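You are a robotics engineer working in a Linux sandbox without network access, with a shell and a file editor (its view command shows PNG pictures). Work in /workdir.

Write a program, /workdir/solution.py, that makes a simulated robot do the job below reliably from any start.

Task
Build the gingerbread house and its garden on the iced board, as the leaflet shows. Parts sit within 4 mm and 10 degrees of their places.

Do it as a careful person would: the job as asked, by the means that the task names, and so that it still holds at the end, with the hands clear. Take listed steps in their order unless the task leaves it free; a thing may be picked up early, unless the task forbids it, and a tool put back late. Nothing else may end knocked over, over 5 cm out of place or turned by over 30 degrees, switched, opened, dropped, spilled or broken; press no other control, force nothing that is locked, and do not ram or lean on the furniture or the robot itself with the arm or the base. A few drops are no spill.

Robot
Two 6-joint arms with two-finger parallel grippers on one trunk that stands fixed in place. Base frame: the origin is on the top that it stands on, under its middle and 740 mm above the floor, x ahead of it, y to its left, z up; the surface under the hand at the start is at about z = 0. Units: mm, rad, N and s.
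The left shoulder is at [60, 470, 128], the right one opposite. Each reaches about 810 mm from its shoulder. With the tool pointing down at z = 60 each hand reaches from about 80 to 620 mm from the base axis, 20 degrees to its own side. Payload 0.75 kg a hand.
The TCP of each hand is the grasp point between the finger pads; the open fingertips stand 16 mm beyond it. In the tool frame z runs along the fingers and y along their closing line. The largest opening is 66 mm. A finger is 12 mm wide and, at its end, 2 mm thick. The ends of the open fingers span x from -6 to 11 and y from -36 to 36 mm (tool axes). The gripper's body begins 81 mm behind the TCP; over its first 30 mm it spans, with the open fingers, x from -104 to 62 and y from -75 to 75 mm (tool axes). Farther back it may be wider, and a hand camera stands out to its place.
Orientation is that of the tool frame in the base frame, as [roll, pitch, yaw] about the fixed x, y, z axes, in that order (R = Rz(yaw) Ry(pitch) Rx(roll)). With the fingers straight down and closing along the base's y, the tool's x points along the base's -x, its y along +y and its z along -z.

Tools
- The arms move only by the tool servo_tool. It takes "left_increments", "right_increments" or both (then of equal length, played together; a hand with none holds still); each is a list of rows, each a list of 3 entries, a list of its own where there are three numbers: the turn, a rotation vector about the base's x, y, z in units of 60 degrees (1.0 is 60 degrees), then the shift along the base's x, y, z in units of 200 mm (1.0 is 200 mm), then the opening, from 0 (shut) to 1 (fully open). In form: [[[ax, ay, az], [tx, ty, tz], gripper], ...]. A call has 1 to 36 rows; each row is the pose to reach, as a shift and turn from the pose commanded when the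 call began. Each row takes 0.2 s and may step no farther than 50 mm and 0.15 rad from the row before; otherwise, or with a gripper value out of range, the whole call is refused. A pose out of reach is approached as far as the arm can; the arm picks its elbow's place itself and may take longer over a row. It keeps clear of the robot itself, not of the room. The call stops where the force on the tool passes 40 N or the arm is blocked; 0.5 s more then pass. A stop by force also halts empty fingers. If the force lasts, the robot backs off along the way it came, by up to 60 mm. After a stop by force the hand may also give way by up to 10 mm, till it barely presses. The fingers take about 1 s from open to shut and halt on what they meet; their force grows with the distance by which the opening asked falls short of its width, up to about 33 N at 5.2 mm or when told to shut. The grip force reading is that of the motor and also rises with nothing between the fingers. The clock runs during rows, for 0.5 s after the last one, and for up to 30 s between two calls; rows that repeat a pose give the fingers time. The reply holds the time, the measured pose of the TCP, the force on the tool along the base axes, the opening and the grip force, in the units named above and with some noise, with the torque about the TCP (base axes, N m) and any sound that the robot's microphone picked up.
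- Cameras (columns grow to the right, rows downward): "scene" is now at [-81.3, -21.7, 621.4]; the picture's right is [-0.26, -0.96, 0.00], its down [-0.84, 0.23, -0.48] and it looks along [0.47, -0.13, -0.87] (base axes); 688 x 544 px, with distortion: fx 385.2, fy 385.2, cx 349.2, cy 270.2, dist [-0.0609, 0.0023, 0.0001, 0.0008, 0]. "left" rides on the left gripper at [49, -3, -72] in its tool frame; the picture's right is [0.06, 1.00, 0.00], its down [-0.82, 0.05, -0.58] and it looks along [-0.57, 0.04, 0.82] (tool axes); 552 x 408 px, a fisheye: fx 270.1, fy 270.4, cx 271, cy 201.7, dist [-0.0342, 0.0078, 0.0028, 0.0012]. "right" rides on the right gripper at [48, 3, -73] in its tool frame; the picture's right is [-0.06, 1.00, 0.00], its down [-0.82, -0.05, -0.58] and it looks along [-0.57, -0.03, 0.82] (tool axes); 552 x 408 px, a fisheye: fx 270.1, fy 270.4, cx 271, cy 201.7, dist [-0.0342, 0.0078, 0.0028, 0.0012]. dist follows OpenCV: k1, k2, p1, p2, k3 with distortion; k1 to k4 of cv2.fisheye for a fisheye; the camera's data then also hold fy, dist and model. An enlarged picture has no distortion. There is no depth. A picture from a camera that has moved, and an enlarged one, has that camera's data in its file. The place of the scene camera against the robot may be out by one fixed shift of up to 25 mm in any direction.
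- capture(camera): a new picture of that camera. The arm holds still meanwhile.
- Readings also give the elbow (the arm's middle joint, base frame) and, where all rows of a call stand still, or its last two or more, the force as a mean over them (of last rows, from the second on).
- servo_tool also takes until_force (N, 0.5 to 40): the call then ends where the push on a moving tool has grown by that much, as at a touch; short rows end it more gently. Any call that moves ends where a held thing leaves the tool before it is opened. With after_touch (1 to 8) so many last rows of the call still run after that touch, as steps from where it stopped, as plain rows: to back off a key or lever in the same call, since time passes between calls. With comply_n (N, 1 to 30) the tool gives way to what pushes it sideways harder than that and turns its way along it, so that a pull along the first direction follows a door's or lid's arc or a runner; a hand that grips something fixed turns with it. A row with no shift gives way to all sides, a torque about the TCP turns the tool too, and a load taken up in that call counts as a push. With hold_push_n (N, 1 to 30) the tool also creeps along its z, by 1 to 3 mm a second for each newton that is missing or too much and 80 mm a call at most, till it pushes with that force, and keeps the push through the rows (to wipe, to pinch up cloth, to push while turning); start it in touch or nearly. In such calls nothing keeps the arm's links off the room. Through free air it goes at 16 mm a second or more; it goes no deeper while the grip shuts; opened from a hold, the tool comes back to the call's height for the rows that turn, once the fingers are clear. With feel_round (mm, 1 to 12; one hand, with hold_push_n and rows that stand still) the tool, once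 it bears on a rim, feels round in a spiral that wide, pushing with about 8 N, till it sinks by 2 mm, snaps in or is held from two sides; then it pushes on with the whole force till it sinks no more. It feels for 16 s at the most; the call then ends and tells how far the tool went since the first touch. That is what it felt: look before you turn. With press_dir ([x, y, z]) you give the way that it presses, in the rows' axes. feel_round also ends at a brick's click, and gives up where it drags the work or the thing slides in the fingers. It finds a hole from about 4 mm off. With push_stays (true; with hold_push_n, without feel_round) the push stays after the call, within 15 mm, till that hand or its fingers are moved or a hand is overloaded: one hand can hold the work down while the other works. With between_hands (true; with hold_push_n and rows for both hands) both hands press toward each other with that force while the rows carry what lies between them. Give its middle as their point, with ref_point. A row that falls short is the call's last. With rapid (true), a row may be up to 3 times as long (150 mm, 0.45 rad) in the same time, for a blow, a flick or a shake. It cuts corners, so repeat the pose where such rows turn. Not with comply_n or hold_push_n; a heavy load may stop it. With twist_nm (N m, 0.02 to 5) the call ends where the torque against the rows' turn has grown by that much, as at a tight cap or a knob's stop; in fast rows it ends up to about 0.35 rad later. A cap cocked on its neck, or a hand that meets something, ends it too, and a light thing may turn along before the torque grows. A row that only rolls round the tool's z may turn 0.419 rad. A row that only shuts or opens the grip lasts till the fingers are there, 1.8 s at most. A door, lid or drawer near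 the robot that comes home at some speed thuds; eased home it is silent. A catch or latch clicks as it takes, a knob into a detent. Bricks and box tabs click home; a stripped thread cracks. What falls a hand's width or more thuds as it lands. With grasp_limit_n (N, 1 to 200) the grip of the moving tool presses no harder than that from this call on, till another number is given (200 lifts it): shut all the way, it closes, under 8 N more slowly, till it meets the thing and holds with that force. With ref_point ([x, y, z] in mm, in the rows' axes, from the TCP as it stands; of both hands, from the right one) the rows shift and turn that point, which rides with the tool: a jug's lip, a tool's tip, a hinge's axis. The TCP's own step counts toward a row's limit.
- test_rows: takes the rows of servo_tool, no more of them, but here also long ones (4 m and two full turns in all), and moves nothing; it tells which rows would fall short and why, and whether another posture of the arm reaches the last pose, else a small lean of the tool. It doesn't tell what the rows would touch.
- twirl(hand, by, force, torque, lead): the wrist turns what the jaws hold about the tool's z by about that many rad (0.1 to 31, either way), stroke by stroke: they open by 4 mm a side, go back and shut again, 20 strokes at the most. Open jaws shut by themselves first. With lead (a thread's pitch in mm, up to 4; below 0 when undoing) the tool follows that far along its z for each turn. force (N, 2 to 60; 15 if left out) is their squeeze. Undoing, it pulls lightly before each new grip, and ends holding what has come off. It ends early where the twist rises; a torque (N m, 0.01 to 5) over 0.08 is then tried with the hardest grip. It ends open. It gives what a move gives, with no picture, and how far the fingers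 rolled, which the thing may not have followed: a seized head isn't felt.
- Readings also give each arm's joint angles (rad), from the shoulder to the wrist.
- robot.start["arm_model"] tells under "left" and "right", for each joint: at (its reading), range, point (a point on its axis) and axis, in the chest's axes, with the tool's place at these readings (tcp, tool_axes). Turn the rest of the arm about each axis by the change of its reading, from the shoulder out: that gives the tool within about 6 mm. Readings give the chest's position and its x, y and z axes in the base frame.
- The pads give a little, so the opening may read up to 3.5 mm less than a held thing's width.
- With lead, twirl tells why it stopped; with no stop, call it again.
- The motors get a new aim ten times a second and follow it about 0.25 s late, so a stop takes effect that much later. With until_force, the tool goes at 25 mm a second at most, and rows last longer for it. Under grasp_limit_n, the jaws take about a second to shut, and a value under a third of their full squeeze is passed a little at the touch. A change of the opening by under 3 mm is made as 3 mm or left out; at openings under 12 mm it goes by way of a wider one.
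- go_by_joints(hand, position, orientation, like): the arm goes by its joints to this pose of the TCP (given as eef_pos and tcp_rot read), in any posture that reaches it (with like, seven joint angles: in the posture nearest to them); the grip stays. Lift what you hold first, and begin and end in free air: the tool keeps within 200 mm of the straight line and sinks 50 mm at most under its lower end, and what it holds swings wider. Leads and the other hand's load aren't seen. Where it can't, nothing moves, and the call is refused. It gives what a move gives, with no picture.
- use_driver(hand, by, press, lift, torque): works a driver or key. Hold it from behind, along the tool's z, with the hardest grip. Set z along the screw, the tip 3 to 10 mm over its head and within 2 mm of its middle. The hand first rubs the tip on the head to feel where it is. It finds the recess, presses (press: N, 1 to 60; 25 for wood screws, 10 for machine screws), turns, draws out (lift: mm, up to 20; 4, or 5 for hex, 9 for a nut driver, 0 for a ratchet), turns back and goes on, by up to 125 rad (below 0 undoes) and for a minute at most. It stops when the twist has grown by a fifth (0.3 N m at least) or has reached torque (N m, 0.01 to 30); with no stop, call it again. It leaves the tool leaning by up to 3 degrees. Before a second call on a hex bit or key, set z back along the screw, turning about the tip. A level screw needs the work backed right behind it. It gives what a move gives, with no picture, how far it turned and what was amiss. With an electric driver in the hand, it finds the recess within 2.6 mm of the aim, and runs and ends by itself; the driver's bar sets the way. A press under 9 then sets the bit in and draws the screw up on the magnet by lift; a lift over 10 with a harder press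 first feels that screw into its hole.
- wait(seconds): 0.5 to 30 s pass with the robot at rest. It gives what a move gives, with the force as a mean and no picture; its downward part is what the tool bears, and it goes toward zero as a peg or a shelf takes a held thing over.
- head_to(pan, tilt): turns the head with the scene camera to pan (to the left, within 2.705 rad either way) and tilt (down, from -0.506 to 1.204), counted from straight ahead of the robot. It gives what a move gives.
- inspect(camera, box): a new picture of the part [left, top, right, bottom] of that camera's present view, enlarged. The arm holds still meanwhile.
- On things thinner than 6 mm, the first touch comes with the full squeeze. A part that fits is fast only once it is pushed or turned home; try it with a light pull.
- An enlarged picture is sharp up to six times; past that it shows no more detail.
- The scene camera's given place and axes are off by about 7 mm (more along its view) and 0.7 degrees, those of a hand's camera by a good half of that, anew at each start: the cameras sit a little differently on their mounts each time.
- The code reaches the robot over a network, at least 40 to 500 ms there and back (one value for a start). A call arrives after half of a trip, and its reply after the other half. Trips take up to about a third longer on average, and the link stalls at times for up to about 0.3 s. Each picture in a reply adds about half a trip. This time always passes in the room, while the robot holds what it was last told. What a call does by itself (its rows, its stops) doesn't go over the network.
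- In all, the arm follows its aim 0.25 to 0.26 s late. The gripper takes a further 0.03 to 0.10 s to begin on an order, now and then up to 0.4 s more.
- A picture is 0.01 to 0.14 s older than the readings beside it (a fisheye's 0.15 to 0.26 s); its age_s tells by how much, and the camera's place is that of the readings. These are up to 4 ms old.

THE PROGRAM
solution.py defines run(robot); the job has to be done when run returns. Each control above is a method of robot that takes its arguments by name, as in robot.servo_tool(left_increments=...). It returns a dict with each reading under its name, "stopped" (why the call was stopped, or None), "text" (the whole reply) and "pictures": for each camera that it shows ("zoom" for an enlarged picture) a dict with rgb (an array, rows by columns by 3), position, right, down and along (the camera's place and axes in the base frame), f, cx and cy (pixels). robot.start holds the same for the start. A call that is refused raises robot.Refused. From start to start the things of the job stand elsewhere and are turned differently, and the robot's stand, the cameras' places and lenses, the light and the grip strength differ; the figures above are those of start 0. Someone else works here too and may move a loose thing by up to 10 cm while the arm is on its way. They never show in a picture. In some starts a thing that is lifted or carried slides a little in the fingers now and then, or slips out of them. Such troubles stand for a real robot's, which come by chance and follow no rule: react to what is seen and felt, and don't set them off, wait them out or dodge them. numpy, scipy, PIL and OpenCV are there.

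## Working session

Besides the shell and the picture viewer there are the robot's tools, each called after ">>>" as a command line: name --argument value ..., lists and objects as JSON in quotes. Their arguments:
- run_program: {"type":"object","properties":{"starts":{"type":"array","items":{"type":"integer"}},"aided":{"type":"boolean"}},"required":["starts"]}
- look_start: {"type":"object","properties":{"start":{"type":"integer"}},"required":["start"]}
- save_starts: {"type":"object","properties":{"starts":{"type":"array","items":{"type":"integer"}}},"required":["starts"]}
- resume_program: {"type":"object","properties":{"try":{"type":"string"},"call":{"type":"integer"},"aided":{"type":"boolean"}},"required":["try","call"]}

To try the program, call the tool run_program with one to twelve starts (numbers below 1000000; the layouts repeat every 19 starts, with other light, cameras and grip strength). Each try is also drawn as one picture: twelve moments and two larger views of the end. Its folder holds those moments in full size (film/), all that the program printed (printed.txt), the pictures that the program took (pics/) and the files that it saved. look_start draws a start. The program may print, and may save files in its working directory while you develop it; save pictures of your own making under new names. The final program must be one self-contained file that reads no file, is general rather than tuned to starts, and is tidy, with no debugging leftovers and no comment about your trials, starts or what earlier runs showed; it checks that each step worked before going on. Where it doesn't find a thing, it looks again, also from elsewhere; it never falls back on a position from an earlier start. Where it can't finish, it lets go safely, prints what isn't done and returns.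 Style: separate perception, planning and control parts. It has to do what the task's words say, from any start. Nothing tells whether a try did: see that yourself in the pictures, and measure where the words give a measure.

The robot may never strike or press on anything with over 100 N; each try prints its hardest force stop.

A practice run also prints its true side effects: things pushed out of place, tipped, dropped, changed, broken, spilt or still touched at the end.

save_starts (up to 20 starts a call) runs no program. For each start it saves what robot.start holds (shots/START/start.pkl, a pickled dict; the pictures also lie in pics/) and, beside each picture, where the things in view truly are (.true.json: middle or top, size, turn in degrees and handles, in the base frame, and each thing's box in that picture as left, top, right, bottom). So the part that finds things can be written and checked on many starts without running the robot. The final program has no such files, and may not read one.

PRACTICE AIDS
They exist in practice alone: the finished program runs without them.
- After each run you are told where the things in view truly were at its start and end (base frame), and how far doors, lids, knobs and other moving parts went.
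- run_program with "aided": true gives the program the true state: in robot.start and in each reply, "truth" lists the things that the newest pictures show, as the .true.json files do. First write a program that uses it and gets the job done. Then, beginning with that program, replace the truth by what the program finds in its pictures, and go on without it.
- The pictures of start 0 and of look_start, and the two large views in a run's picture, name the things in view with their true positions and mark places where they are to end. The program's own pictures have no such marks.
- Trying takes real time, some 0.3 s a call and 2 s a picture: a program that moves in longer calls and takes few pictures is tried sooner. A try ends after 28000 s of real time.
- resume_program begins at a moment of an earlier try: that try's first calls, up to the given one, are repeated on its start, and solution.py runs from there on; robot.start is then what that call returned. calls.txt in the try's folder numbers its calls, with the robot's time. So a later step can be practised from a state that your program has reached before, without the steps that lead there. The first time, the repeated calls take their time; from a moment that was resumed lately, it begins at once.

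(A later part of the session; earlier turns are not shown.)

```bash
cd /workdir && cat src/30_vision.py
```

```text
# ======================================================================================================================
# Perception: fitting the shapes to the edges in pictures
# ======================================================================================================================

# The look of each colour: log(red / green), log(blue / green) and darkness.
LOOKS = np.array([[0, 0, 0], [-0.16, 0.10, 0], [0.50, -0.56, 0], [0.20, -0.33, 0], [1.12, 0.09, 0],
                  [0.17, -1.44, 0], [-0.78, -0.55, 0], [0, 0.03, 0.6], [0.75, 0.13, 0], [0, 0, 0]], np.float32)
LOOK_SLACK = np.array([0.2, 0.13, 0.27, 0.2, 0.45, 0.5, 0.42, 0.25, 0.42, 0.2], np.float32)


class Frame:
    """A pose relative to a parent frame, with the covariance of its error and the shape that rides on it."""

    def __init__(self, pose, doubt=None, shape=None, parent=None):
        self.pose, self.doubt, self.shape, self.parent = pose, doubt, shape, parent

    @property
    def world(self):
        return self.pose if self.parent is None else self.parent.world @ self.pose

    def rides_on(self, frame):
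        return self is frame or (self.parent is not None and self.parent.rides_on(frame))

    def attach(self, parent):
        self.pose, self.parent = self.world if parent is None else inverse(parent.world) @ self.world, parent


def chroma(rgb):
    logs = np.log(rgb.astype(np.float32) + 6)
    return logs[..., ::2] - logs[..., 1:2]


def colour_cast(rgb):
    """The chroma of the pale, nearly grey things that fill most of a wide picture."""
    tints = chroma(rgb)
    return np.median(tints[(rgb.max(2) > 90) & (np.abs(tints).max(2) < 0.3)], axis=0)


class View:
    """An undistorted picture and the frame of the camera that took it. The camera doesn't see its own mount."""

    def __init__(self, picture, camera, cast, mount=None):
        self.camera, self.mount = camera, mount
        self.f, self.middle = picture["f"], np.array([picture["cx"], picture["cy"]])
        self.rgb = picture["rgb"].astype(np.float32)
        self.size = np.array(self.rgb.shape[1::-1])
        smooth = cv2.GaussianBlur(self.rgb, (0, 0), 0.7)
        tints, value = chroma(smooth) - cast, smooth.max(2)
        pale = np.clip(1.8 - np.linalg.norm(tints, axis=2) / 0.25, 0, 1)
        dark = np.clip((0.52 - value / max(np.percentile(value, 92), 130)) / 0.2, 0, 1) * pale
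        self.looks = np.dstack([tints, dark * LOOKS[BLACK, 2], np.log(value + 6)]).astype(np.float32)

    def project(self, points):
        """The pixels and depths of points of the world."""
        local = apply(inverse(self.camera.world), points)
        return self.middle + self.f * local[..., :2] / np.maximum(local[..., 2:], 1), local[..., 2]

    def rays(self, pixels):
        flat = (np.asarray(pixels, float) - self.middle) / self.f
        return unit(np.concatenate([flat, np.ones_like(flat[..., :1])], -1)) @ self.camera.world[:3, :3].T

    def on_level(self, pixels, height):
        eye, rays = self.camera.world[:3, 3], self.rays(pixels)
        return eye + rays * (height - eye[2]) / np.minimum(rays[..., 2:], -1e-3)

    def holds(self, pixels, margin=4):
        return ((pixels > margin) & (pixels < self.size - 1 - margin)).all(-1)

    def likeness(self, colour):
        return likeness(self.looks, colour)


def likeness(looks, colours):
    return np.exp(-(((looks[..., :3] - LOOKS[colours]) ** 2).sum(-1) / LOOK_SLACK[colours] ** 2) ** 2 / 2)


def pick_up(image, pixels):
    """The image's values at pixels given as rows by columns by 2."""
    return cv2.remap(image, pixels.astype(np.float32), None, cv2.INTER_LINEAR, borderMode=cv2.BORDER_REPLICATE)


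Outline = namedtuple("Outline", "view body edges shares points normals inside outside")


def first_hits(view, pixels, bodies):
    """The depth and colour of what the model shows at these pixels."""
    eye, rays = view.camera.world[:3, 3], view.rays(pixels)
    depths, colours = np.full(len(rays), np.inf), np.full(len(rays), MARBLE)
    for body in bodies:
        back = inverse(body.world)
        own_eye, own_rays = apply(back, eye), rays @ back[:3, :3].T
        offset = body.shape.centre - own_eye
        near = np.flatnonzero(offset @ offset - np.maximum(own_rays @ offset, 0) ** 2 < body.shape.radius ** 2)
        if len(near) and body is not view.mount:
            depth, colour = body.shape.cast(own_eye, own_rays[near])
            closer = depth < depths[near]
            depths[near[closer]], colours[near[closer]] = depth[closer], colour[closer]
    return depths, colours


def silhouette(view, body, spacing):
    """Evenly spaced points on the silhouettes of a body's solids, with their outward normals in the picture."""
    shape, pose, camera = body.shape, body.world, view.camera.world
    eye = apply(inverse(pose), camera[:3, 3])
    facing = shape.edge_faces @ np.r_[eye, 1]
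    edges = np.flatnonzero(facing[:, 0] * facing[:, 1] < 0)
    ends = np.stack([shape.along_edges(edges, shape.edge_span[edges, k]) for k in (0, 1)], 1)
    pixels, depths = view.project(apply(pose, ends))
    lengths = np.linalg.norm(pixels[:, 0] - pixels[:, 1], axis=1) * ((depths > 15).all(1) & view.holds(pixels).any(1))
    totals = np.cumsum(lengths)
    marks = np.arange(spacing / 2, lengths.sum(), spacing)
    chosen = np.minimum(np.searchsorted(totals, marks), len(edges) - 1)
    edges, ends, part = edges[chosen], ends[chosen], (totals[chosen] - marks) / lengths[chosen]
    shares = shape.edge_span[edges, 0] * part + shape.edge_span[edges, 1] * (1 - part)
    planes = np.cross(ends[:, 0] - eye, ends[:, 1] - eye)
    planes *= np.sign(((eye - shape.centres[shape.edge_solid[edges]]) * planes).sum(1))[:, None]
    normals = unit(planes @ (camera[:3, :3].T @ pose[:3, :3])[:2].T)
    return Outline(view, body, edges, shares, shape.along_edges(edges, shares), normals,
                   shape.colours[shape.edge_solid[edges]], np.full(len(edges), MARBLE))


def narrow(outline, chosen):
    return Outline(outline.view, outline.body, *(values[chosen] for values in outline[2:]))


def outlines(view, targets, bodies, most=260):
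    """For each target, the points of its outline that should show as a change of colour in the view."""
    found = []
    for body in targets:
        outline = silhouette(view, body, 4.0)
        if len(outline.edges) > 4 * most:
            outline = silhouette(view, body, len(outline.edges) / most)
        points = apply(body.world, outline.points)
        pixels = view.project(points)[0]
        ranges = np.linalg.norm(points - view.camera.world[:3, 3], axis=1)
        probes = pixels + np.array([-1.0, 1.0, 2.5, -2.5])[:, None, None] * outline.normals
        depths, colours = (values.reshape(4, -1) for values in first_hits(view, probes.reshape(-1, 2), bodies))
        slack = 2 + 12 * ranges / view.f
        shows = (view.holds(pixels) & (colours[0] == outline.inside) & (colours[1] != outline.inside)
                 & (colours[1] == colours[2]) & (colours[0] == colours[3]) & (depths[1] > ranges - slack))
        found.append(narrow(outline._replace(outside=colours[1]), shows))
    return found


def edge_scores(outline, inner, outer):
    """How well the looks on the two sides of candidate places match the outline's colours, from 0 to 1."""
    inside, outside = outline.inside[:, None], outline.outside[:, None]
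    contrast = LOOKS[inside] - LOOKS[outside]
    change = inner - outer
    step = np.where(contrast.any(-1), (change[..., :3] * contrast).sum(-1) / ((contrast ** 2).sum(-1) + 1e-9),
                    change[..., 3] / 0.3).clip(0, 1.2)
    hidden = np.where((inside == BLACK) | (outside == BLACK), 0, np.maximum(inner[..., 2], outer[..., 2]))
    backdrop = np.maximum(likeness(outer, outside), 0.6 * (outside == MARBLE))
    return step * likeness(inner, inside) * backdrop * (1 - hidden / LOOKS[BLACK, 2])


def find_edges(outline, reach):
    """Search along each normal. Gives the pixels of the edges and how sure each is."""
    view, count = outline.view, len(outline.edges)
    pixels = view.project(apply(outline.body.world, outline.points))[0]
    steps = np.arange(-reach - 2, reach + 3)
    looks = pick_up(view.looks, pixels[:, None] + steps[:, None] * outline.normals[:, None])
    scores = edge_scores(outline, looks[:, :-4], looks[:, 4:])
    best = (scores * (1 - 0.35 * (steps[2:-2] / reach) ** 2)).argmax(1)
    sureness, offsets = scores[np.arange(count), best], steps[2:-2][best].astype(float)
    faint = np.isin(outline.inside, (WHITE, BLUE)) & np.isin(outline.outside, (WHITE, BLUE))
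    for _ in range(2):
        across = offsets[:, None] + np.linspace(-2, 2, 9)
        rgb = pick_up(view.rgb, pixels[:, None] + across[..., None] * outline.normals[:, None])
        rgb[faint] *= 100 / (rgb[faint].mean(-1, keepdims=True) + 1)
        change = rgb[:, :1] - rgb[:, -1:]
        share = np.clip(((rgb - rgb[:, -1:]) * change).sum(-1) / ((change ** 2).sum(-1) + 1), 0, 1)
        offsets += (share.sum(1) - 0.5) / 2 - 2
    found = pixels + offsets[:, None] * outline.normals
    return found, np.where((sureness > 0.25) & view.holds(found), np.minimum(sureness / 0.6, 1), 0)


def misfit(outline, found, free):
    """The distances in pixels from the outline to the found edges, and their slopes by the free frames' twists."""
    view = outline.view
    points = apply(outline.body.world, outline.points)
    pixels, depths = view.project(points)
    pull = np.c_[view.f * outline.normals, -((pixels - view.middle) * outline.normals).sum(1)] / depths[:, None]
    pull = pull @ view.camera.world[:3, :3].T
    slopes = np.zeros((len(points), 6 * len(free)))
    for index, frame in enumerate(free):
        sign = outline.body.rides_on(frame) - view.camera.rides_on(frame)
        if sign:
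            pose = frame.world
            slopes[:, 6 * index:6 * index + 6] = sign * np.c_[pull @ pose[:3, :3],
                                                              np.cross(points - pose[:3, 3], pull) @ pose[:3, :3]]
    return ((found - pixels) * outline.normals).sum(1), slopes


class Fit:
    """Moves the free frames so that the targets' outlines meet the edges in the views.

    sights pairs each view with its targets, and bodies lists all that can hide them or lie behind them.
    The frames' poses and doubts at the outset are the prior.
    """

    EDGE_NOISE = 1.5

    def __init__(self, free, sights, bodies):
        self.free, self.sights, self.bodies = free, sights, bodies
        self.priors = [(frame.pose, frame.doubt) for frame in free]
        self.prior_weight = np.zeros((6 * len(free),) * 2)
        for index, frame in enumerate(free):
            self.prior_weight[6 * index:6 * index + 6, 6 * index:6 * index + 6] = np.linalg.inv(frame.doubt)
        self.weight, self.matches = self.prior_weight, []

    def outlines(self):
        found = [outline for view, targets in self.sights for outline in outlines(view, targets, self.bodies)]
        return [outline for outline in found if len(outline.edges)]

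    def departure(self):
        return np.concatenate([between(pose, frame.pose) for frame, (pose, _) in zip(self.free, self.priors)])

    def step(self, matches, scale):
        self.weight, pull = self.prior_weight.copy(), -self.prior_weight @ self.departure()
        for outline, found, sureness in matches:
            errors, slopes = misfit(outline, found, self.free)
            weights = sureness / (1 + (errors / scale) ** 2) ** 2 / max(self.EDGE_NOISE, scale) ** 2
            self.weight += slopes.T @ (slopes * weights[:, None])
            pull += slopes.T @ (errors * weights)
        for frame, twist in zip(self.free, np.linalg.solve(self.weight, pull).reshape(-1, 6)):
            frame.pose = frame.pose @ from_twist(twist)

    def scan(self, pivot, spans):
        """Move the first free frame to the best match on a grid of twists of the pivot, within three given spans."""
        frame, axes = self.free[0], np.flatnonzero(spans)
        shares = np.stack(np.meshgrid(*(np.linspace(-1, 1, count) for count in (19, 19, 11)), indexing="ij"), -1)
        twists = shares @ (np.eye(6) * spans * np.repeat([1, DEG], 3))[axes]
        turns = Rotation.from_rotvec(twists[..., 3:].reshape(-1, 3)).as_matrix().reshape(*shares.shape, 3)
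        totals = np.zeros(shares.shape[:3])
        for outline in self.outlines():
            stride = len(outline.edges) // 130 + 1
            outline, view = narrow(outline, slice(None, None, stride)), outline.view
            points = apply(inverse(pivot) @ outline.body.world, outline.points) @ turns.swapaxes(-1, -2)
            pixels = view.project(apply(pivot, points + twists[..., None, :3]))[0]
            gap = max(np.abs((np.diff(pixels, axis=axis) * outline.normals).sum(-1)).mean() for axis in range(3))
            pixels, across = pixels.reshape(totals.size, -1, 2).swapaxes(0, 1), max(gap, 2) * outline.normals[:, None]
            scores = edge_scores(outline, pick_up(view.looks, pixels - across), pick_up(view.looks, pixels + across))
            totals += stride * scores.sum(0).reshape(totals.shape)
        best = twists.reshape(-1, 6)[(totals * (1 - 0.05 * (shares ** 2).sum(-1))).argmax()]
        motion = pivot @ from_twist(best) @ inverse(pivot)
        motion = inverse(motion) if self.sights[0][0].camera.rides_on(frame) else motion
        frame.pose = frame.pose @ inverse(frame.world) @ motion @ frame.world
        return self

    def seek(self, pivot, spans):
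        """Fit from where the frames are and from the best of a scan; the scan's result has to be clearly better."""
        results = []
        for lead in (0, 1):
            self.undo()
            (self.scan(pivot, spans) if lead else self).refine()
            met = sum(self.support(target, view)[0] for view, targets in self.sights for target in targets)
            results.append((met - lead * (4 + 0.03 * met), [frame.pose for frame in self.free], self.weight, self.matches))
        _, poses, self.weight, self.matches = max(results, key=lambda result: result[0])
        for frame, pose in zip(self.free, poses):
            frame.pose = pose
        return self

    def refine(self, reaches=(12, 8, 5, 3)):
        for reach in reaches:
            found = self.outlines()
            for _ in range(2):
                self.matches = [(outline, *find_edges(outline, reach)) for outline in found]
                for scale in (reach, reach / 2):
                    self.step(self.matches, scale)
        return self

    def support(self, body, view=None):
        """How many of a body's outline points met an edge, and how many were looked for."""
        met = sought = 0
        for outline, found, sureness in self.matches:
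            if outline.body is body and view in (None, outline.view):
                met += int(((np.abs(misfit(outline, found, [])[0]) < 1.5) & (sureness > 0)).sum())
                sought += len(found)
        return met, sought

    def accept(self):
        covariance = np.linalg.inv(self.weight)
        for index, frame in enumerate(self.free):
            frame.doubt = covariance[6 * index:6 * index + 6, 6 * index:6 * index + 6]

    def undo(self):
        for frame, (pose, doubt) in zip(self.free, self.priors):
            frame.pose, frame.doubt = pose, doubt
```

```bash
cd /workdir && cat src/35_search.py
```

```text
# ======================================================================================================================
# Perception: searching pictures for things
# ======================================================================================================================

WORK_AREA = np.array([[-40.0, -690.0], [740.0, 690.0]])
RACK_LOADS = {"house rack": ("wall", "wall", "door gable", "window gable"),
              "garden rack": ("fence", "fence", "man", "tree", "tree")}
BISCUITS = {name for names in RACK_LOADS.values() for name in names}
LOOSE_PARTS = ("roof", "roof", "chimney", "snowman", *("red gumdrop", "yellow gumdrop", "green gumdrop") * 2)


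class Thing(Frame):
    """A named shape. It is lost while its pose isn't known."""

    def __init__(self, name, pose=np.eye(4), parent=None, lost=False):
        super().__init__(pose, None, SHAPES[name], parent)
        self.name, self.lost, self.showing = name, lost, None

    @property
    def centre(self):
        return apply(self.world, self.shape.centre)

    @property
    def points(self):
        return apply(self.world, self.shape.points)

    def doubt_place(self, shifts, turns):
        """Set the doubt from standard deviations along and about the world's axes, at the thing's centre."""
        carry = carry_twist(shift(*-self.centre) @ self.world)
        self.doubt = carry @ spread(shifts, turns) @ carry.T

    def play(self, size):
        """The doubt of a thing at rest whose place is unsure by about this many mm and degrees."""
        steady = self.parent is None and self.pose[2, 2] > 0.9999 and abs(self.pose[2, 3]) < 1
        return ((size, size, 0.2), (0.1, 0.1, size)) if steady else ((size, size, size / 2), size)


def surroundings(points, margin):
    """The corners of a box round the points that is wider by the margin."""
    return box(*zip(points.min(0) - (margin, margin, 0), points.max(0) + (margin, margin, margin / 2)), WHITE)[0]


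def is_round(name):
    return name == "snowman" or name.endswith("gumdrop")


def grounded(name, attitude):
    """The pose of a thing in this attitude on the top, with its centre over the origin."""
    shape = SHAPES[name]
    return shift(*-apply(attitude, shape.centre)[:2], -apply(attitude, shape.points)[:, 2].min().round()) @ attitude


def fallen_attitudes(name):
    """The ways in which a part comes to rest other than standing."""
    if name in BISCUITS or name == "snowman":
        return [turn(x=np.pi / 2)]
    if name == "roof":
        return [turn(y=np.pi - 0.38), turn(x=np.pi - 0.26)]
    return [turn(x=np.pi / 2), turn(x=np.pi)] + [turn(y=np.pi / 2)] * (name == "chimney")


def resting_poses(name, step, fallen):
    """The different poses of a thing over the origin, with its yaw in steps."""
    poses = []
    for attitude in fallen_attitudes(name) if fallen else [np.eye(4)]:
        span = 2 * np.pi
        if abs(attitude[2, 2]) > 0.999 and name not in ("board", *RACK_LOADS):
            span = step if is_round(name) else np.pi
        poses += [turn(z=yaw) @ grounded(name, attitude) for yaw in np.arange(0, span - step / 2, step)]
    return poses


def pixel_grid(xs, ys):
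    return np.stack(np.meshgrid(xs, ys), -1).astype(float)


def widen(mask, pixels):
    disc = cv2.getStructuringElement(cv2.MORPH_ELLIPSE, (2 * pixels + 1,) * 2)
    return cv2.dilate(mask.astype(np.uint8), disc) > 0


def in_work_area(places, margin=0):
    return ((places[..., :2] > WORK_AREA[0] + margin) & (places[..., :2] < WORK_AREA[1] - margin)).all(-1)


def known_colours(view, bodies):
    """The colour that the known things give to each pixel, worked out on every other one."""
    grid = pixel_grid(*(np.arange(0.5, size + 0.5, 2) for size in view.size))
    colours = first_hits(view, grid.reshape(-1, 2), bodies)[1].reshape(grid.shape[:2])
    return colours.repeat(2, 0).repeat(2, 1)[:view.size[1], :view.size[0]]


def lightness(view):
    """How much brighter each pixel is than the bare top would be there, as a logarithm."""
    grid, light = pixel_grid(*(np.arange(size) for size in view.size)), view.looks[..., 3]
    across, down = np.moveaxis(grid / view.size - 0.5, -1, 0)
    terms = np.stack([np.ones_like(down), across, down, across ** 2, across * down, down ** 2], -1)
    pale = view.likeness(MARBLE) > 0.9
    top = pale & in_work_area(view.on_level(grid, 0), 60)
    top = top if top.mean() > 0.1 else pale | (pale.mean() < 0.1)
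    level = np.median(light[top])
    for slack in (0.4, 0.25, 0.15):
        sure = top & (np.abs(light - level) < slack)
        known = terms[sure][::7]
        level = terms @ np.linalg.solve(known.T @ known + np.diag([1e-3] + [5] * 5), known.T @ light[sure][::7])
    return (light - level).astype(np.float32)


def agreement(view, thing, bodies):
    """How well the view's colours agree, from 0 to 1, where a thing should show; None if too little of it would."""
    pixels = view.project(thing.points)[0]
    pixels = pixel_grid(*np.linspace(pixels.min(0), pixels.max(0), 24).T).reshape(-1, 2)
    depths, colours = first_hits(view, pixels, [thing])
    coloured = (colours != MARBLE) & (colours != WHITE)
    shows = coloured & view.holds(pixels) & (depths <= first_hits(view, pixels, bodies)[0])
    if shows.sum() <= 0.3 * coloured.sum():
        return None
    seen, drawn = pick_up(view.looks, pixels[shows, None])[:, 0, :3], LOOKS[colours[shows]]
    return 2 * (seen * drawn).sum() / (seen ** 2 + drawn ** 2).sum()


class Novelty:
    """What a view shows beyond the known things, as looks in which the bare top is zero and white is below it."""

    LOOKS = LOOKS.copy()
    LOOKS[[WHITE, BLUE], 2] = -0.3, -0.17

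    def __init__(self, view, bodies):
        self.view, self.bodies, known = view, bodies, known_colours(view, bodies)
        near_known, light = widen(known != MARBLE, 3), lightness(view)
        self.looks = view.looks[..., :3].copy()
        self.looks[..., 2] -= np.clip(1.3 * light - 0.08, 0, 0.3) * view.likeness(WHITE) * ~near_known
        busy = cv2.morphologyEx(light, cv2.MORPH_GRADIENT, np.ones((5, 5))) > 0.3
        odd = ~widen(~busy, 1) | (np.linalg.norm(self.looks, axis=2) > 0.17)
        self.cluttered = ~widen(~widen(~widen(~(odd & ~near_known), 1), 4), 3)
        for colour in np.unique(known[known != MARBLE]):
            near, look = widen(known == colour, 3), self.LOOKS[colour]
            share = np.clip(self.looks[near] @ look / (look @ look), 0, 1.45)
            misses = np.linalg.norm(self.looks[near] - share[:, None] * look, axis=1)
            self.looks[near] *= (misses > 0.1 + 0.15 * share * np.linalg.norm(look))[:, None]

    def seeds(self, shape):
        """Places in the work area, not hemmed in by clutter, where the shape's colours gather at about its size."""
        blobs = np.max([np.maximum(1 - np.linalg.norm(self.looks - look, axis=2) / np.linalg.norm(look), 0)
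                        for look in self.LOOKS[np.unique(shape.colours[:shape.bulk])]], axis=0)
        middle = self.view.on_level(self.view.size / 2, 0)
        size = min(0.45 * shape.radius * self.view.f / self.view.project(middle)[1], 50)
        peaks = cv2.GaussianBlur(blobs, (0, 0), 0.7 * size) - 0.7 * cv2.GaussianBlur(blobs, (0, 0), 2 * size)
        rows, columns = np.nonzero((peaks == cv2.dilate(peaks, np.ones((2 * int(size) + 3,) * 2))) & (peaks > 0.02))
        places = self.view.on_level(np.c_[columns, rows][np.argsort(-peaks[rows, columns])], shape.centre[2])
        angles = np.arange(16) * np.pi / 8
        ring = (shape.radius + 22) * np.c_[np.cos(angles), np.sin(angles), 0 * angles]
        return [place[:2] for place in places if in_work_area(place, 30)
                and (shape.radius > 75 or self.is_cluttered(place * (1, 1, 0) + ring).mean() < 0.6)]

    def match(self, group, place, poses):
        """Of the given poses of the group's first thing, shifted to near a place, the best one and its score up to 1."""
        view, thing, half, reach = self.view, group[0], 24, 11
        thing.pose = shift(*place) @ poses[0]
        points = np.concatenate([body.points for body in group])
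        centre = np.r_[place, points[:, 2].max() / 2]
        middle, depth = view.project(centre)
        cell = 1.2 * np.linalg.norm(points - centre, axis=1).max() * view.f / depth / half
        grid = middle + cell * pixel_grid(*[np.arange(-half - reach, half + reach + 1)] * 2)
        blur = np.hypot(1.2 / cell, 0.8)
        depths = first_hits(view, grid.reshape(-1, 2), self.bodies)[0].reshape(grid.shape[:2])
        shows = (depths > np.linalg.norm(centre - view.camera.world[:3, 3])) & view.holds(grid, 0)
        patch = cv2.GaussianBlur(pick_up(self.looks, grid) * shows[..., None], (0, 0), 0.8)
        shows = shows.astype(np.float32).clip(0.3, 1)
        power, pixels, best = (patch ** 2).sum(2), grid[reach:-reach, reach:-reach].reshape(-1, 2), (0, thing.pose)
        for pose in poses:
            thing.pose = shift(*place) @ pose
            colours = first_hits(view, pixels, group)[1].reshape(2 * half + 1, -1)
            drawn = cv2.GaussianBlur(self.LOOKS[colours], (0, 0), blur)
            window = widen(colours != MARBLE, 3 + int(blur)).astype(np.float32)
            shared, seen, sought = (cv2.matchTemplate(image, template, cv2.TM_CCORR) for image, template in
                                    ((patch, drawn), (power, window), (shows, (drawn ** 2).sum(2))))
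            scores = 2 * shared / (seen + sought + 1e-3)
            if scores.max() > best[0]:
                offset = cell * (np.array(np.unravel_index(scores.argmax(), scores.shape)[::-1]) - reach)
                best = scores.max(), shift(*view.on_level(middle + offset, centre[2]) - centre) @ thing.pose
        return best

    def candidates(self, group, fallen):
        """Likely places of the centre of the group's first thing, the best first."""
        shape, poses = group[0].shape, resting_poses(group[0].name, 20 * DEG, fallen)
        seeds, places = self.seeds(shape)[:max(600 // len(poses), 20) if shape.radius < 40 else 8], []
        for score, pose in sorted((self.match(group, place, poses) for place in seeds), key=lambda match: -match[0]):
            place = apply(pose, shape.centre)[:2]
            if score > 0.5 and all(np.linalg.norm(place - other) > shape.radius / 2 for other in places):
                places.append(place)
        return places

    def is_cluttered(self, points):
        columns, rows = np.clip(self.view.project(points)[0].round(), 0, self.view.size - 1).astype(int).T
        return self.cluttered[rows, columns]

    def clutter(self, places):
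        """For places on the top, the greatest height that something unknown standing there could have."""
        heights, rising = np.zeros(len(places), np.float32), np.arange(len(places))
        for height in np.arange(0, 400, 5):
            rising = rising[self.is_cluttered(np.c_[places[rising], np.full(len(rising), height)])]
            heights[rising] = height + 5
        return heights


def verdict(fit, things, view=None):
    """True if the fit found the things' outlines, False if it didn't, and None if too little of them should show."""
    met, sought = np.sum([fit.support(thing, view) for thing in things], axis=0)
    return None if sought < 20 else bool(met > 0.55 * sought)


class Scene:
    """The things of the job and where they are. The world's axes are the robot's, as the scene camera gives them."""

    def __init__(self):
        self.board = Thing("board", lost=True)
        self.things, self.grippers = [self.board], []
        floor, pitch = rack_layout()
        for name, load in RACK_LOADS.items():
            rack = Thing(name, lost=True)
            self.things += [rack] + [Thing(part, shift(0, (index - (len(load) - 1) / 2) * pitch, floor), rack, True)
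                                     for index, part in enumerate(load)]
        self.things += [Thing(name, lost=True) for name in LOOSE_PARTS]

    @property
    def known(self):
        return [thing for thing in self.things if not thing.lost]

    @property
    def bodies(self):
        return self.known + self.grippers

    def group(self, thing):
        """The thing and all that stands on it."""
        return [thing] + [other for other in self.things if other is not thing and other.rides_on(thing)]

    def lose(self, thing):
        thing.attach(None)
        for member in self.group(thing):
            member.lost, member.showing = True, None

    def confirm(self, eye, thing):
        """Look closely at a known thing and correct its pose. It is lost if it should show there and doesn't."""
        targets = [member for member in self.group(thing) if not member.lost]
        view = eye.view(surroundings(np.concatenate([target.points for target in targets]), 15))
        thing.doubt_place(*thing.play(3))
        fit = Fit([thing], [(view, targets)], self.bodies).seek(shift(*thing.centre), (9, 9, 0, 0, 0, 10))
        seen = verdict(fit, targets)
        LOG("confirm", thing.name, seen, fit=fit)
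        if not seen:
            fit.undo()
        if seen is False:
            self.lose(thing)
        return seen

    def examine(self, eye, thing, place, fallen):
        """Look closely at a place. If the lost thing is there, it is found."""
        group, bodies = self.group(thing), self.bodies
        thing.pose, reach = shift(*place), thing.shape.radius + 20
        top = max(member.points[:, 2].max() for member in group)
        view = eye.view(box(*(middle + np.multiply(SIDES, reach) for middle in place), (0, top), WHITE)[0])
        novelty, poses = Novelty(view, bodies), resting_poses(thing.name, 15 * DEG, fallen)
        pose = novelty.match(group, place, poses)[1]
        place = apply(pose, thing.shape.centre)[:2]
        poses = [turn(z=yaw * DEG) @ shift(*-place) @ pose for yaw in np.arange(-9, 10, 3)]
        (score, pose), fits = novelty.match(group, place, poses), []
        for quarter in range(4 if thing is self.board else 1):
            thing.pose = pose @ turn(z=quarter * np.pi / 2)
            loose = fallen or not eye.settled
            thing.doubt_place((8, 8, 15 if loose else 0.2), (6, 6, 8) if loose else (0.1, 0.1, 8))
            fit = Fit([thing], [(view, group)], bodies + group).scan(shift(*thing.centre), (12, 12, 0, 0, 0, 6)).refine()
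            met, sought = np.sum([fit.support(member) for member in group], axis=0)
            fits.append((met / max(sought, 1), thing.pose, verdict(fit, group), fit))
        share, thing.pose, seen, fit = max(fits, key=lambda entry: entry[0])
        LOG("examine", thing.name, place.round(), round(score, 2), round(share, 2), fit=fit)
        if seen and score + share > 1.45:
            for member in group:
                member.lost = False
        return not thing.lost

    def search(self, eye, things, fallen=False, view=None):
        """Look for those of the things that are lost in a camera's whole view."""
        view = view or eye.view()
        for name in dict.fromkeys(thing.name for thing in things):
            lost = [thing for thing in things if thing.name == name and thing.lost]
            if lost:
                for place in Novelty(view, self.bodies).candidates(self.group(lost[0]), fallen)[:len(lost) + 3]:
                    if lost and self.examine(eye, lost[0], place, fallen):
                        lost.pop(0)

    def review(self, eye, view):
        """Check that the known things are still where they were, and search for those that are lost."""
        for thing in self.known:
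            share = None if thing.lost else agreement(view, thing, self.bodies)
            if share is not None and share < (0.65 if thing.showing is None else thing.showing - 0.05):
                LOG("agreement", thing.name, share, thing.showing)
                self.confirm(eye, thing)
            thing.showing = share
        self.search(eye, [thing for thing in self.things if thing.parent is None], view=view)

    def level(self, eye):
        """Correct the scene camera's pose so that the board, as that camera found it, lies flat on the top."""
        flat = shift(*self.board.pose[:2, 3]) @ turn(z=yaw_of(self.board.pose))
        eye.frame.pose, self.board.pose = flat @ inverse(self.board.pose) @ eye.frame.pose, flat
        eye.settled = True
```

```bash
cd /workdir && cat src/40_planning.py
```

```text
# ======================================================================================================================
# Planning: where the parts belong, how they can be held, and how the arms get there
# ======================================================================================================================

Seat = namedtuple("Seat", "label name pose aside")
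Grasps = namedtuple("Grasps", "poses widths lifts costs")
Plan = namedtuple("Plan", "cost arm grasp goal kind taker taking")

PAD = np.array([3.0, 0.0, 13.0])
FULL_OPENING, FINGER_GAP = 66.0, 4.5


def leaflet_seats():
    """The parts' places on the board in the leaflet's order. aside leads clear of a taller neighbour on the way in."""
    layout = board_layout()
    top, house = layout["top"], layout["house"]
    sides = {"left": -1, "right": 1}
    slope, eave, ridge = 40.1 * DEG, (64.6, 0, 49.6), 98.3

    def seat(label, name, x, y, pose=np.eye(4), aside=0.0):
        return Seat(f"{label} {name}".strip(), name, shift(x, y, top) @ pose, np.array([0, aside, 0]))

    def pair(name, x, y, pose=np.eye(4), aside=0.0):
        return [seat(label, name, side * x, y, turn(z=(1 - side) * np.pi / 2) @ pose, aside)
                for label, side in sides.items()]

    x, y, pitch = layout["path"]
    return [seat("", "window gable", 0, house + layout["gable"]),
            *pair("wall", layout["wall"], house, turn(z=np.pi / 2), -5),
            seat("", "door gable", 0, house - layout["gable"], aside=-5),
            *pair("roof", 0, house, shift(*eave) @ turn(y=slope) @ shift(x=-41)),
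            seat("", "chimney", 0, house, shift(z=ridge)),
            *pair("tree", *layout["tree"]),
            seat("", "snowman", *layout["snowman"]), seat("", "man", *layout["man"]),
            *(place for row, colour in enumerate(("red", "yellow", "green"))
              for place in pair(f"{colour} gumdrop", x, y - row * pitch)),
            *pair("fence", *layout["fence"])]


def symmetries(name):
    count = 24 if is_round(name) else 2
    return np.array([turn(z=2 * np.pi * index / count) for index in range(count)])


def way_out(pose):
    """The direction in which the fingers come to a part in this pose and leave it."""
    return pose[:3, 2] if pose[2, 2] > 0.7 else UP


def gripper_cloud():
    """Points on the gripper, the side to which each moves as it opens, and the clearance that each needs."""
    sections = np.array([(16, -1.8, 8.1, 0, 1.7), (-45, -24.1, 20.1, 6.1, 28.6), (-81, -30, 30, 6.1, 30)])
    points = []
    for z in (16, 12, 7, 1, -6, -14, -23, -33, -45, -57, -69):
        left, right, inner, outer = (np.interp(-z, -sections[:, 0], sizes) for sizes in sections[:, 1:].T)
        corners = [(left, inner), (right, inner), (left, outer), ((left + right) / 2, outer), (right, outer)]
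        points += [(x, side * y, z, side) for x, y in corners for side in SIDES]
    for sizes in hand_boxes():
        steps = [np.linspace(low, high, int((high - low) / spacing) + 2) for (low, high), spacing in zip(sizes, (22, 22, 60))]
        points += [(*point, 0) for point in itertools.product(*steps)
                   if point[2] == sizes[2][1] or (point[0] in sizes[0] and point[1] in sizes[1])]
    points = np.array(points, np.float32)
    return points[:, :3], points[:, 3:] * np.float32([0, 0.5, 0]), np.minimum(2 + 0.05 * (16 - points[:, 2]), 10)


CLOUD, CLOUD_SIDES, CLOUD_NEEDS = gripper_cloud()


def gripper_points(tools, openings):
    tools = tools.astype(np.float32)
    points = CLOUD + CLOUD_SIDES * np.float32(openings)[..., None, None]
    return points @ np.swapaxes(tools[..., :3, :3], -1, -2) + tools[..., None, :3, 3]


def pinch_spots(name):
    """Where a part can be pinched: a frame whose y is the closing line, the width there, and a cost."""
    gable = [(0, 82), (18, 68), (38, 52)]
    faces = {"wall": [(0, 42), (22, 42)], "tree": [(0, 56), (0, 40), (6, 39), (11, 20)], "window gable": gable,
             "man": [(0, 53), (0, 37), (15, 41)], "fence": [(0, 16.5), (8, 23), (24, 23)], "door gable": gable}
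    across = turn(z=np.pi / 2)
    spots = [(shift(x, 0, z), THICKNESS, 0.015 * abs(x) + 0.1 * rank)
             for rank, spot in enumerate(faces.get(name, [])) for x, z in {spot, (-spot[0], spot[1])}]
    if name == "fence":
        spots += [(shift(z=21) @ across, 57.0, 1.2)]
    if name == "chimney":
        spots += [(shift(z=28), 23.8, 0), (shift(z=28) @ across, 33.6, 0.1)]
    height, width = {"roof": (12, 18), "snowman": (14, 25)}.get(name, (9, 17.8))
    return spots or [(shift(z=height) @ turn(z=yaw), width, 0) for yaw in np.arange(12) * np.pi / 12]


@functools.cache
def grasps_of(name):
    """The tool's poses in a part's axes at which the open gripper is clear of the part and of the icing at its foot."""
    shape, found = SHAPES[name], []
    tilts = np.arange(-60, 61, 12) if is_round(name) or name == "roof" else np.arange(-120, 121, 10)
    for (spot, width, cost), tilt, flip in itertools.product(pinch_spots(name), tilts, (0, np.pi)):
        pose = spot @ turn(y=tilt * DEG) @ TOOL_DOWN @ turn(z=flip) @ shift(*-PAD)
        if name not in BISCUITS:
            lowest = 8.0 if name == "roof" else 6.2
            pose = shift(z=max(lowest - gripper_points(pose, width)[:10, 2].min(), 0)) @ pose
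        if (shape.clearance(gripper_points(pose, width + 2 * FINGER_GAP)) > 0.5 * CLOUD_NEEDS).all():
            lifts = np.arange(30, 150, 5)
            shut = gripper_points(pose, 0)[:80] + lifts[:, None, None] * UP
            lift = lifts[(shape.clearance(shut.reshape(-1, 3)).reshape(len(lifts), -1).min(1) > 5).argmax()]
            found.append((pose, width, lift, cost))
    return Grasps(*map(np.array, zip(*found)))


@functools.cache
def skin(name):
    """Points all over a part, some 8 mm apart."""
    shape = SHAPES[name]
    axes = [np.linspace(low, high, int((high - low) / 8) + 2) for low, high in zip(shape.low, shape.high)]
    points = np.stack(np.meshgrid(*axes), -1).reshape(-1, 3)
    return points[shape.clearance(points) < 4]


def some(grasps, chosen):
    return Grasps(*(values[chosen] for values in grasps))


class Heights:
    """The height of what stands at each cell of the work area, and the greatest heights within growing radii."""

    CELL, RADII, FAR = 1.5, np.array([1, 2, 3, 4, 6, 8, 11, 14]), 21.0
    SIZE = (np.ptp(WORK_AREA, axis=0) / CELL).astype(int)
    PLACES = WORK_AREA[0] + CELL * (np.moveaxis(np.indices(SIZE), 0, -1) + 0.5)

    def __init__(self, clutter, bodies):
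        top = clutter.copy()
        for body in bodies:
            low, high = self.cells(body.points.min(0)), self.cells(body.points.max(0)) + 1
            window = slice(low[0], high[0]), slice(low[1], high[1])
            eye = np.r_[body.centre[:2], 1e5]
            rays = unit(np.c_[self.PLACES[window].reshape(-1, 2) - eye[:2], np.full(top[window].size, -eye[2])])
            depths = body.shape.cast(apply(inverse(body.world), eye), rays @ body.world[:3, :3], False)[0]
            top[window] = np.maximum(top[window], (eye[2] + depths * rays[:, 2]).reshape(top[window].shape))
        discs = (cv2.getStructuringElement(cv2.MORPH_ELLIPSE, (2 * radius + 1,) * 2) for radius in self.RADII)
        self.levels = np.stack([cv2.dilate(top, disc) for disc in discs], -1)
        self.gaps = np.float32([-np.inf, *self.CELL * self.RADII[:-1]])

    @classmethod
    def of_clutter(cls, novelty, columns):
        """The heights of unknown things. Whatever seems very tall is a leaflet, which leans back from its foot."""
        heights = novelty.clutter(cls.PLACES.reshape(-1, 2)).reshape(cls.SIZE)
        for column in columns:
            heights[np.linalg.norm(cls.PLACES - column.centre[:2], axis=2) < column.shape.high[0] + 25] = 0
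        tall = ~widen(~widen(heights > 200, 14), 14)
        return np.where(tall, 45 + 2.1 * cls.CELL * tall.cumsum(0), heights).astype(np.float32)

    def cells(self, points):
        return np.clip((points[..., :2] - WORK_AREA[0]) / self.CELL, 0, self.SIZE - 1).astype(int)

    def clearance(self, points):
        cells = self.cells(points)
        above = points[..., 2:] - self.levels[cells[..., 0], cells[..., 1]]
        return np.minimum(np.maximum(above, self.gaps).min(-1), self.FAR)


class Planner:
    """Chooses grasps, goals and paths among the things of one height map. A cost of inf means that it can't be done."""

    DETOUR, CROSSING = 2.0, 20.0

    def __init__(self, heights, arms):
        self.heights, self.arms = heights, arms

    def clearances(self, arm, joints, openings, cargo=np.zeros((0, 3))):
        """The clearances of the gripper's points, and the least of those of the forearm and of what is carried."""
        _, elbow, wrist, tool = arm.linkage.links(joints + arm.model.bend(joints))
        tool = arm.model.foot @ tool
        forearm = apply(arm.model.foot, np.linspace(wrist, elbow, 12, axis=-2)[..., :9, :]) - 32 * UP
        cargo = cargo @ np.swapaxes(tool[..., :3, :3], -1, -2) + tool[..., None, :3, 3]
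        return (self.heights.clearance(gripper_points(tool, openings)),
                self.heights.clearance(np.concatenate([forearm, cargo], -2)).min(-1))

    def leeway(self, arm, joints, openings):
        """The clearance of gripper and forearm as a multiple of what they need, up to 2."""
        hand, forearm = self.clearances(arm, joints, openings)
        return np.minimum(np.minimum((hand / CLOUD_NEEDS).min(-1), forearm / 10), 2)

    def route(self, arm, start, goal, opening, cargo):
        """The legs of a way between two sets of joint angles: up, across and down. None if there is no such way."""
        def clearance(joints):
            hand, rest = self.clearances(arm, joints, opening, cargo)
            return np.minimum(hand.min(-1), rest)

        ends = []
        for end in (start, goal):
            column = arm.linkage.raised(end, np.arange(0.0, 261, 20))
            leeway = self.leeway(arm, column, opening)
            ends.append(column[np.cumprod(leeway >= 0.7 * min(leeway[0], 1), dtype=bool)])
        best, needed = (8, None), self.CROSSING
        for up, down in sorted(itertools.product(*(range(len(column)) for column in ends)), key=sum):
            steps = int(np.abs(ends[0][up] - ends[1][down]).max() / 0.025) + 2
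            across = np.linspace(ends[0][up], ends[1][down], steps)
            if clearance(across[::4]).min() > best[0] and (least := clearance(across).min()) > best[0]:
                best = least, [ends[0][:up + 1], across[-1:], ends[1][down::-1]]
            if best[0] >= needed:
                break
        return best[1]

    def costs(self, arm, poses, grasps):
        """For each pose of a part and each grasp, the cost of holding it there and of coming and going."""
        tools = poses[:, None] @ grasps.poses
        lifted = tools.copy()
        lifted[..., :3, 3] += np.array([way_out(pose) for pose in poses])[:, None] * grasps.lifts[:, None]
        joints, lifted = arm.model.joints(tools), arm.model.joints(lifted)
        room = np.minimum(arm.linkage.room(joints), arm.linkage.room(lifted))
        tilts = np.arccos(np.clip(-tools[..., 2, 2], -1, 1))
        costs = np.full(room.shape, np.inf)
        reached = np.argwhere((room > 0.02) & (tilts < 80 * DEG) & (np.abs(joints - lifted).max(-1) < 0.6))
        for first in range(0, len(reached), 1000):
            chosen = tuple(reached[first:first + 1000].T)
            leeway = self.leeway(arm, joints[chosen], grasps.widths[chosen[1]] + 2 * FINGER_GAP)
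            costs[chosen] = np.where(leeway > 0.7, (2 - leeway) ** 2, np.inf)
        return costs + 0.5 * tilts ** 2 + np.maximum(1 - room / 0.15, 0) ** 2 + arm.aversion(joints)

    def vantage(self, arm, target):
        """The joint angles from which the hand's camera sees the target and the arm's model has the most to learn."""
        sight, tools = inverse(arm.tool.world) @ arm.eye.frame.world, []
        for tilt, heading, yaw, distance in itertools.product((0.2, 0.6), range(6), np.arange(12) / 2, (270, 340)):
            attitude = turn(z=heading) @ turn(y=tilt) @ turn(z=yaw) @ TOOL_DOWN @ turn(*to_twist(sight)[3:])
            tools.append(shift(*target) @ attitude @ shift(z=-distance) @ inverse(sight))
        tools, best = np.array(tools), (-np.inf, None)
        joints = arm.model.joints(tools[tools[:, 2, 3] > (150 if arm.model.sightings else 195)])
        joints = joints[arm.linkage.room(joints) > 0.12]
        for posture in joints[self.leeway(arm, joints, FULL_OPENING) >= 2]:
            gain = np.linalg.slogdet(arm.model.doubt(posture))[1] if arm.model.sightings else 0
            best = max(best, (gain - 0.4 * np.abs(posture - arm.joints).max(), posture), key=lambda entry: entry[0])
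        return best[1]

    def holds(self, part):
        """For each arm, the grasps with the cost of taking the part by them where it lies."""
        grasps = grasps_of(part.name)
        return {arm: grasps._replace(costs=grasps.costs + self.costs(arm, part.world[None], grasps)[0])
                for arm in self.arms}

    def plan(self, name, holds, goal):
        """The cheapest way to the goal: straight there, or by way of the top or the other hand."""
        goals, best = goal @ symmetries(name), Plan(np.inf, *[None] * 6)
        holds = {arm: some(grasps, np.isfinite(grasps.costs)) for arm, grasps in holds.items()
                 if np.isfinite(grasps.costs).any()}
        for arm, grasps in holds.items():
            totals = grasps.costs + self.costs(arm, goals, grasps)
            pose, grasp = np.unravel_index(totals.argmin(), totals.shape)
            if totals.min() < best.cost:
                best = Plan(totals.min(), arm, some(grasps, grasp), goals[pose], "seat", None, None)
        if best.cost < self.DETOUR + 0.5 or not holds:
            return best
        for taker in self.arms:
            takings = grasps_of(name)
            takings = takings._replace(costs=takings.costs + self.costs(taker, goals[:2], takings).min(0))
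            for arm, grasps in holds.items():
                if np.isfinite(takings.costs).any() and (arm is not taker or name not in BISCUITS):
                    best = min(best, self.detour(name, arm, grasps, taker, takings), key=lambda plan: plan.cost)
        return best

    def detour(self, name, arm, grasps, taker, takings):
        grasps, takings = (some(options, np.argsort(options.costs)[:min(np.isfinite(options.costs).sum(), 100)])
                           for options in (grasps, takings))
        in_air = name in BISCUITS
        poses = self.meeting_poses(name) if in_air else self.free_poses(name)
        if not len(poses):
            return Plan(np.inf, *[None] * 6)
        totals = ((grasps.costs + self.costs(arm, poses, grasps))[:, :, None]
                  + (takings.costs + self.costs(taker, poses, takings))[:, None] + self.DETOUR)
        if in_air:
            totals += crowding(grasps, takings)
        pose, grasp, taking = np.unravel_index(totals.argmin(), totals.shape)
        return Plan(totals.min(), arm, some(grasps, grasp), poses[pose], "hand" if in_air else "top",
                    taker, some(takings, taking))

    @staticmethod
    def meeting_poses(name):
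        return np.array([shift(x, y, 220) @ turn(z=yaw) @ turn(x=lean) @ shift(*-SHAPES[name].centre)
                         for x, y in ((300, 0), (370, 0)) for yaw in np.arange(12) * np.pi / 6
                         for lean in (0, -0.8, 0.8)])

    def free_poses(self, name):
        """Poses in which a part would stand well clear of other things, between the arms."""
        places = pixel_grid(np.arange(110, 520, 30), np.arange(-240, 241, 30)).reshape(-1, 2)
        disc = pixel_grid(*[np.linspace(-1, 1, 9)] * 2).reshape(-1, 2)
        disc = (SHAPES[name].radius - 3) * disc[np.linalg.norm(disc, axis=1) <= 1]
        cells = self.heights.cells(places[:, None] + disc)
        places = places[self.heights.levels[cells[..., 0], cells[..., 1], -2].max(1) < 1]
        places = places[np.argsort(np.linalg.norm((places - (240, 0)) * (0.6, 1), axis=1))[:24]]
        return np.array([shift(*place) @ turn(z=yaw) for place in places for yaw in np.arange(12) * np.pi / 6])


def crowding(grasps, takings):
    """For each pair of grasps on one part, the cost of the two grippers' nearness."""
    costs = np.zeros((len(grasps.poses), len(takings.poses)))
    points = gripper_points(takings.poses, takings.widths + 2 * FINGER_GAP)
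    for row, (pose, width) in enumerate(zip(grasps.poses, grasps.widths)):
        local = apply(inverse(pose), points).reshape(-1, 3)
        gaps = [SHAPES["hand"].clearance(local)] + [
            SHAPES[f"finger {side}"].clearance(local - (0, side * width / 2, 0)) for side in SIDES]
        leeway = (np.min(gaps, axis=0).reshape(points.shape[:2]) / (CLOUD_NEEDS + 3)).min(1)
        costs[row] = np.where(leeway > 1, np.maximum(2 - leeway, 0) ** 2, np.inf)
    return costs
```

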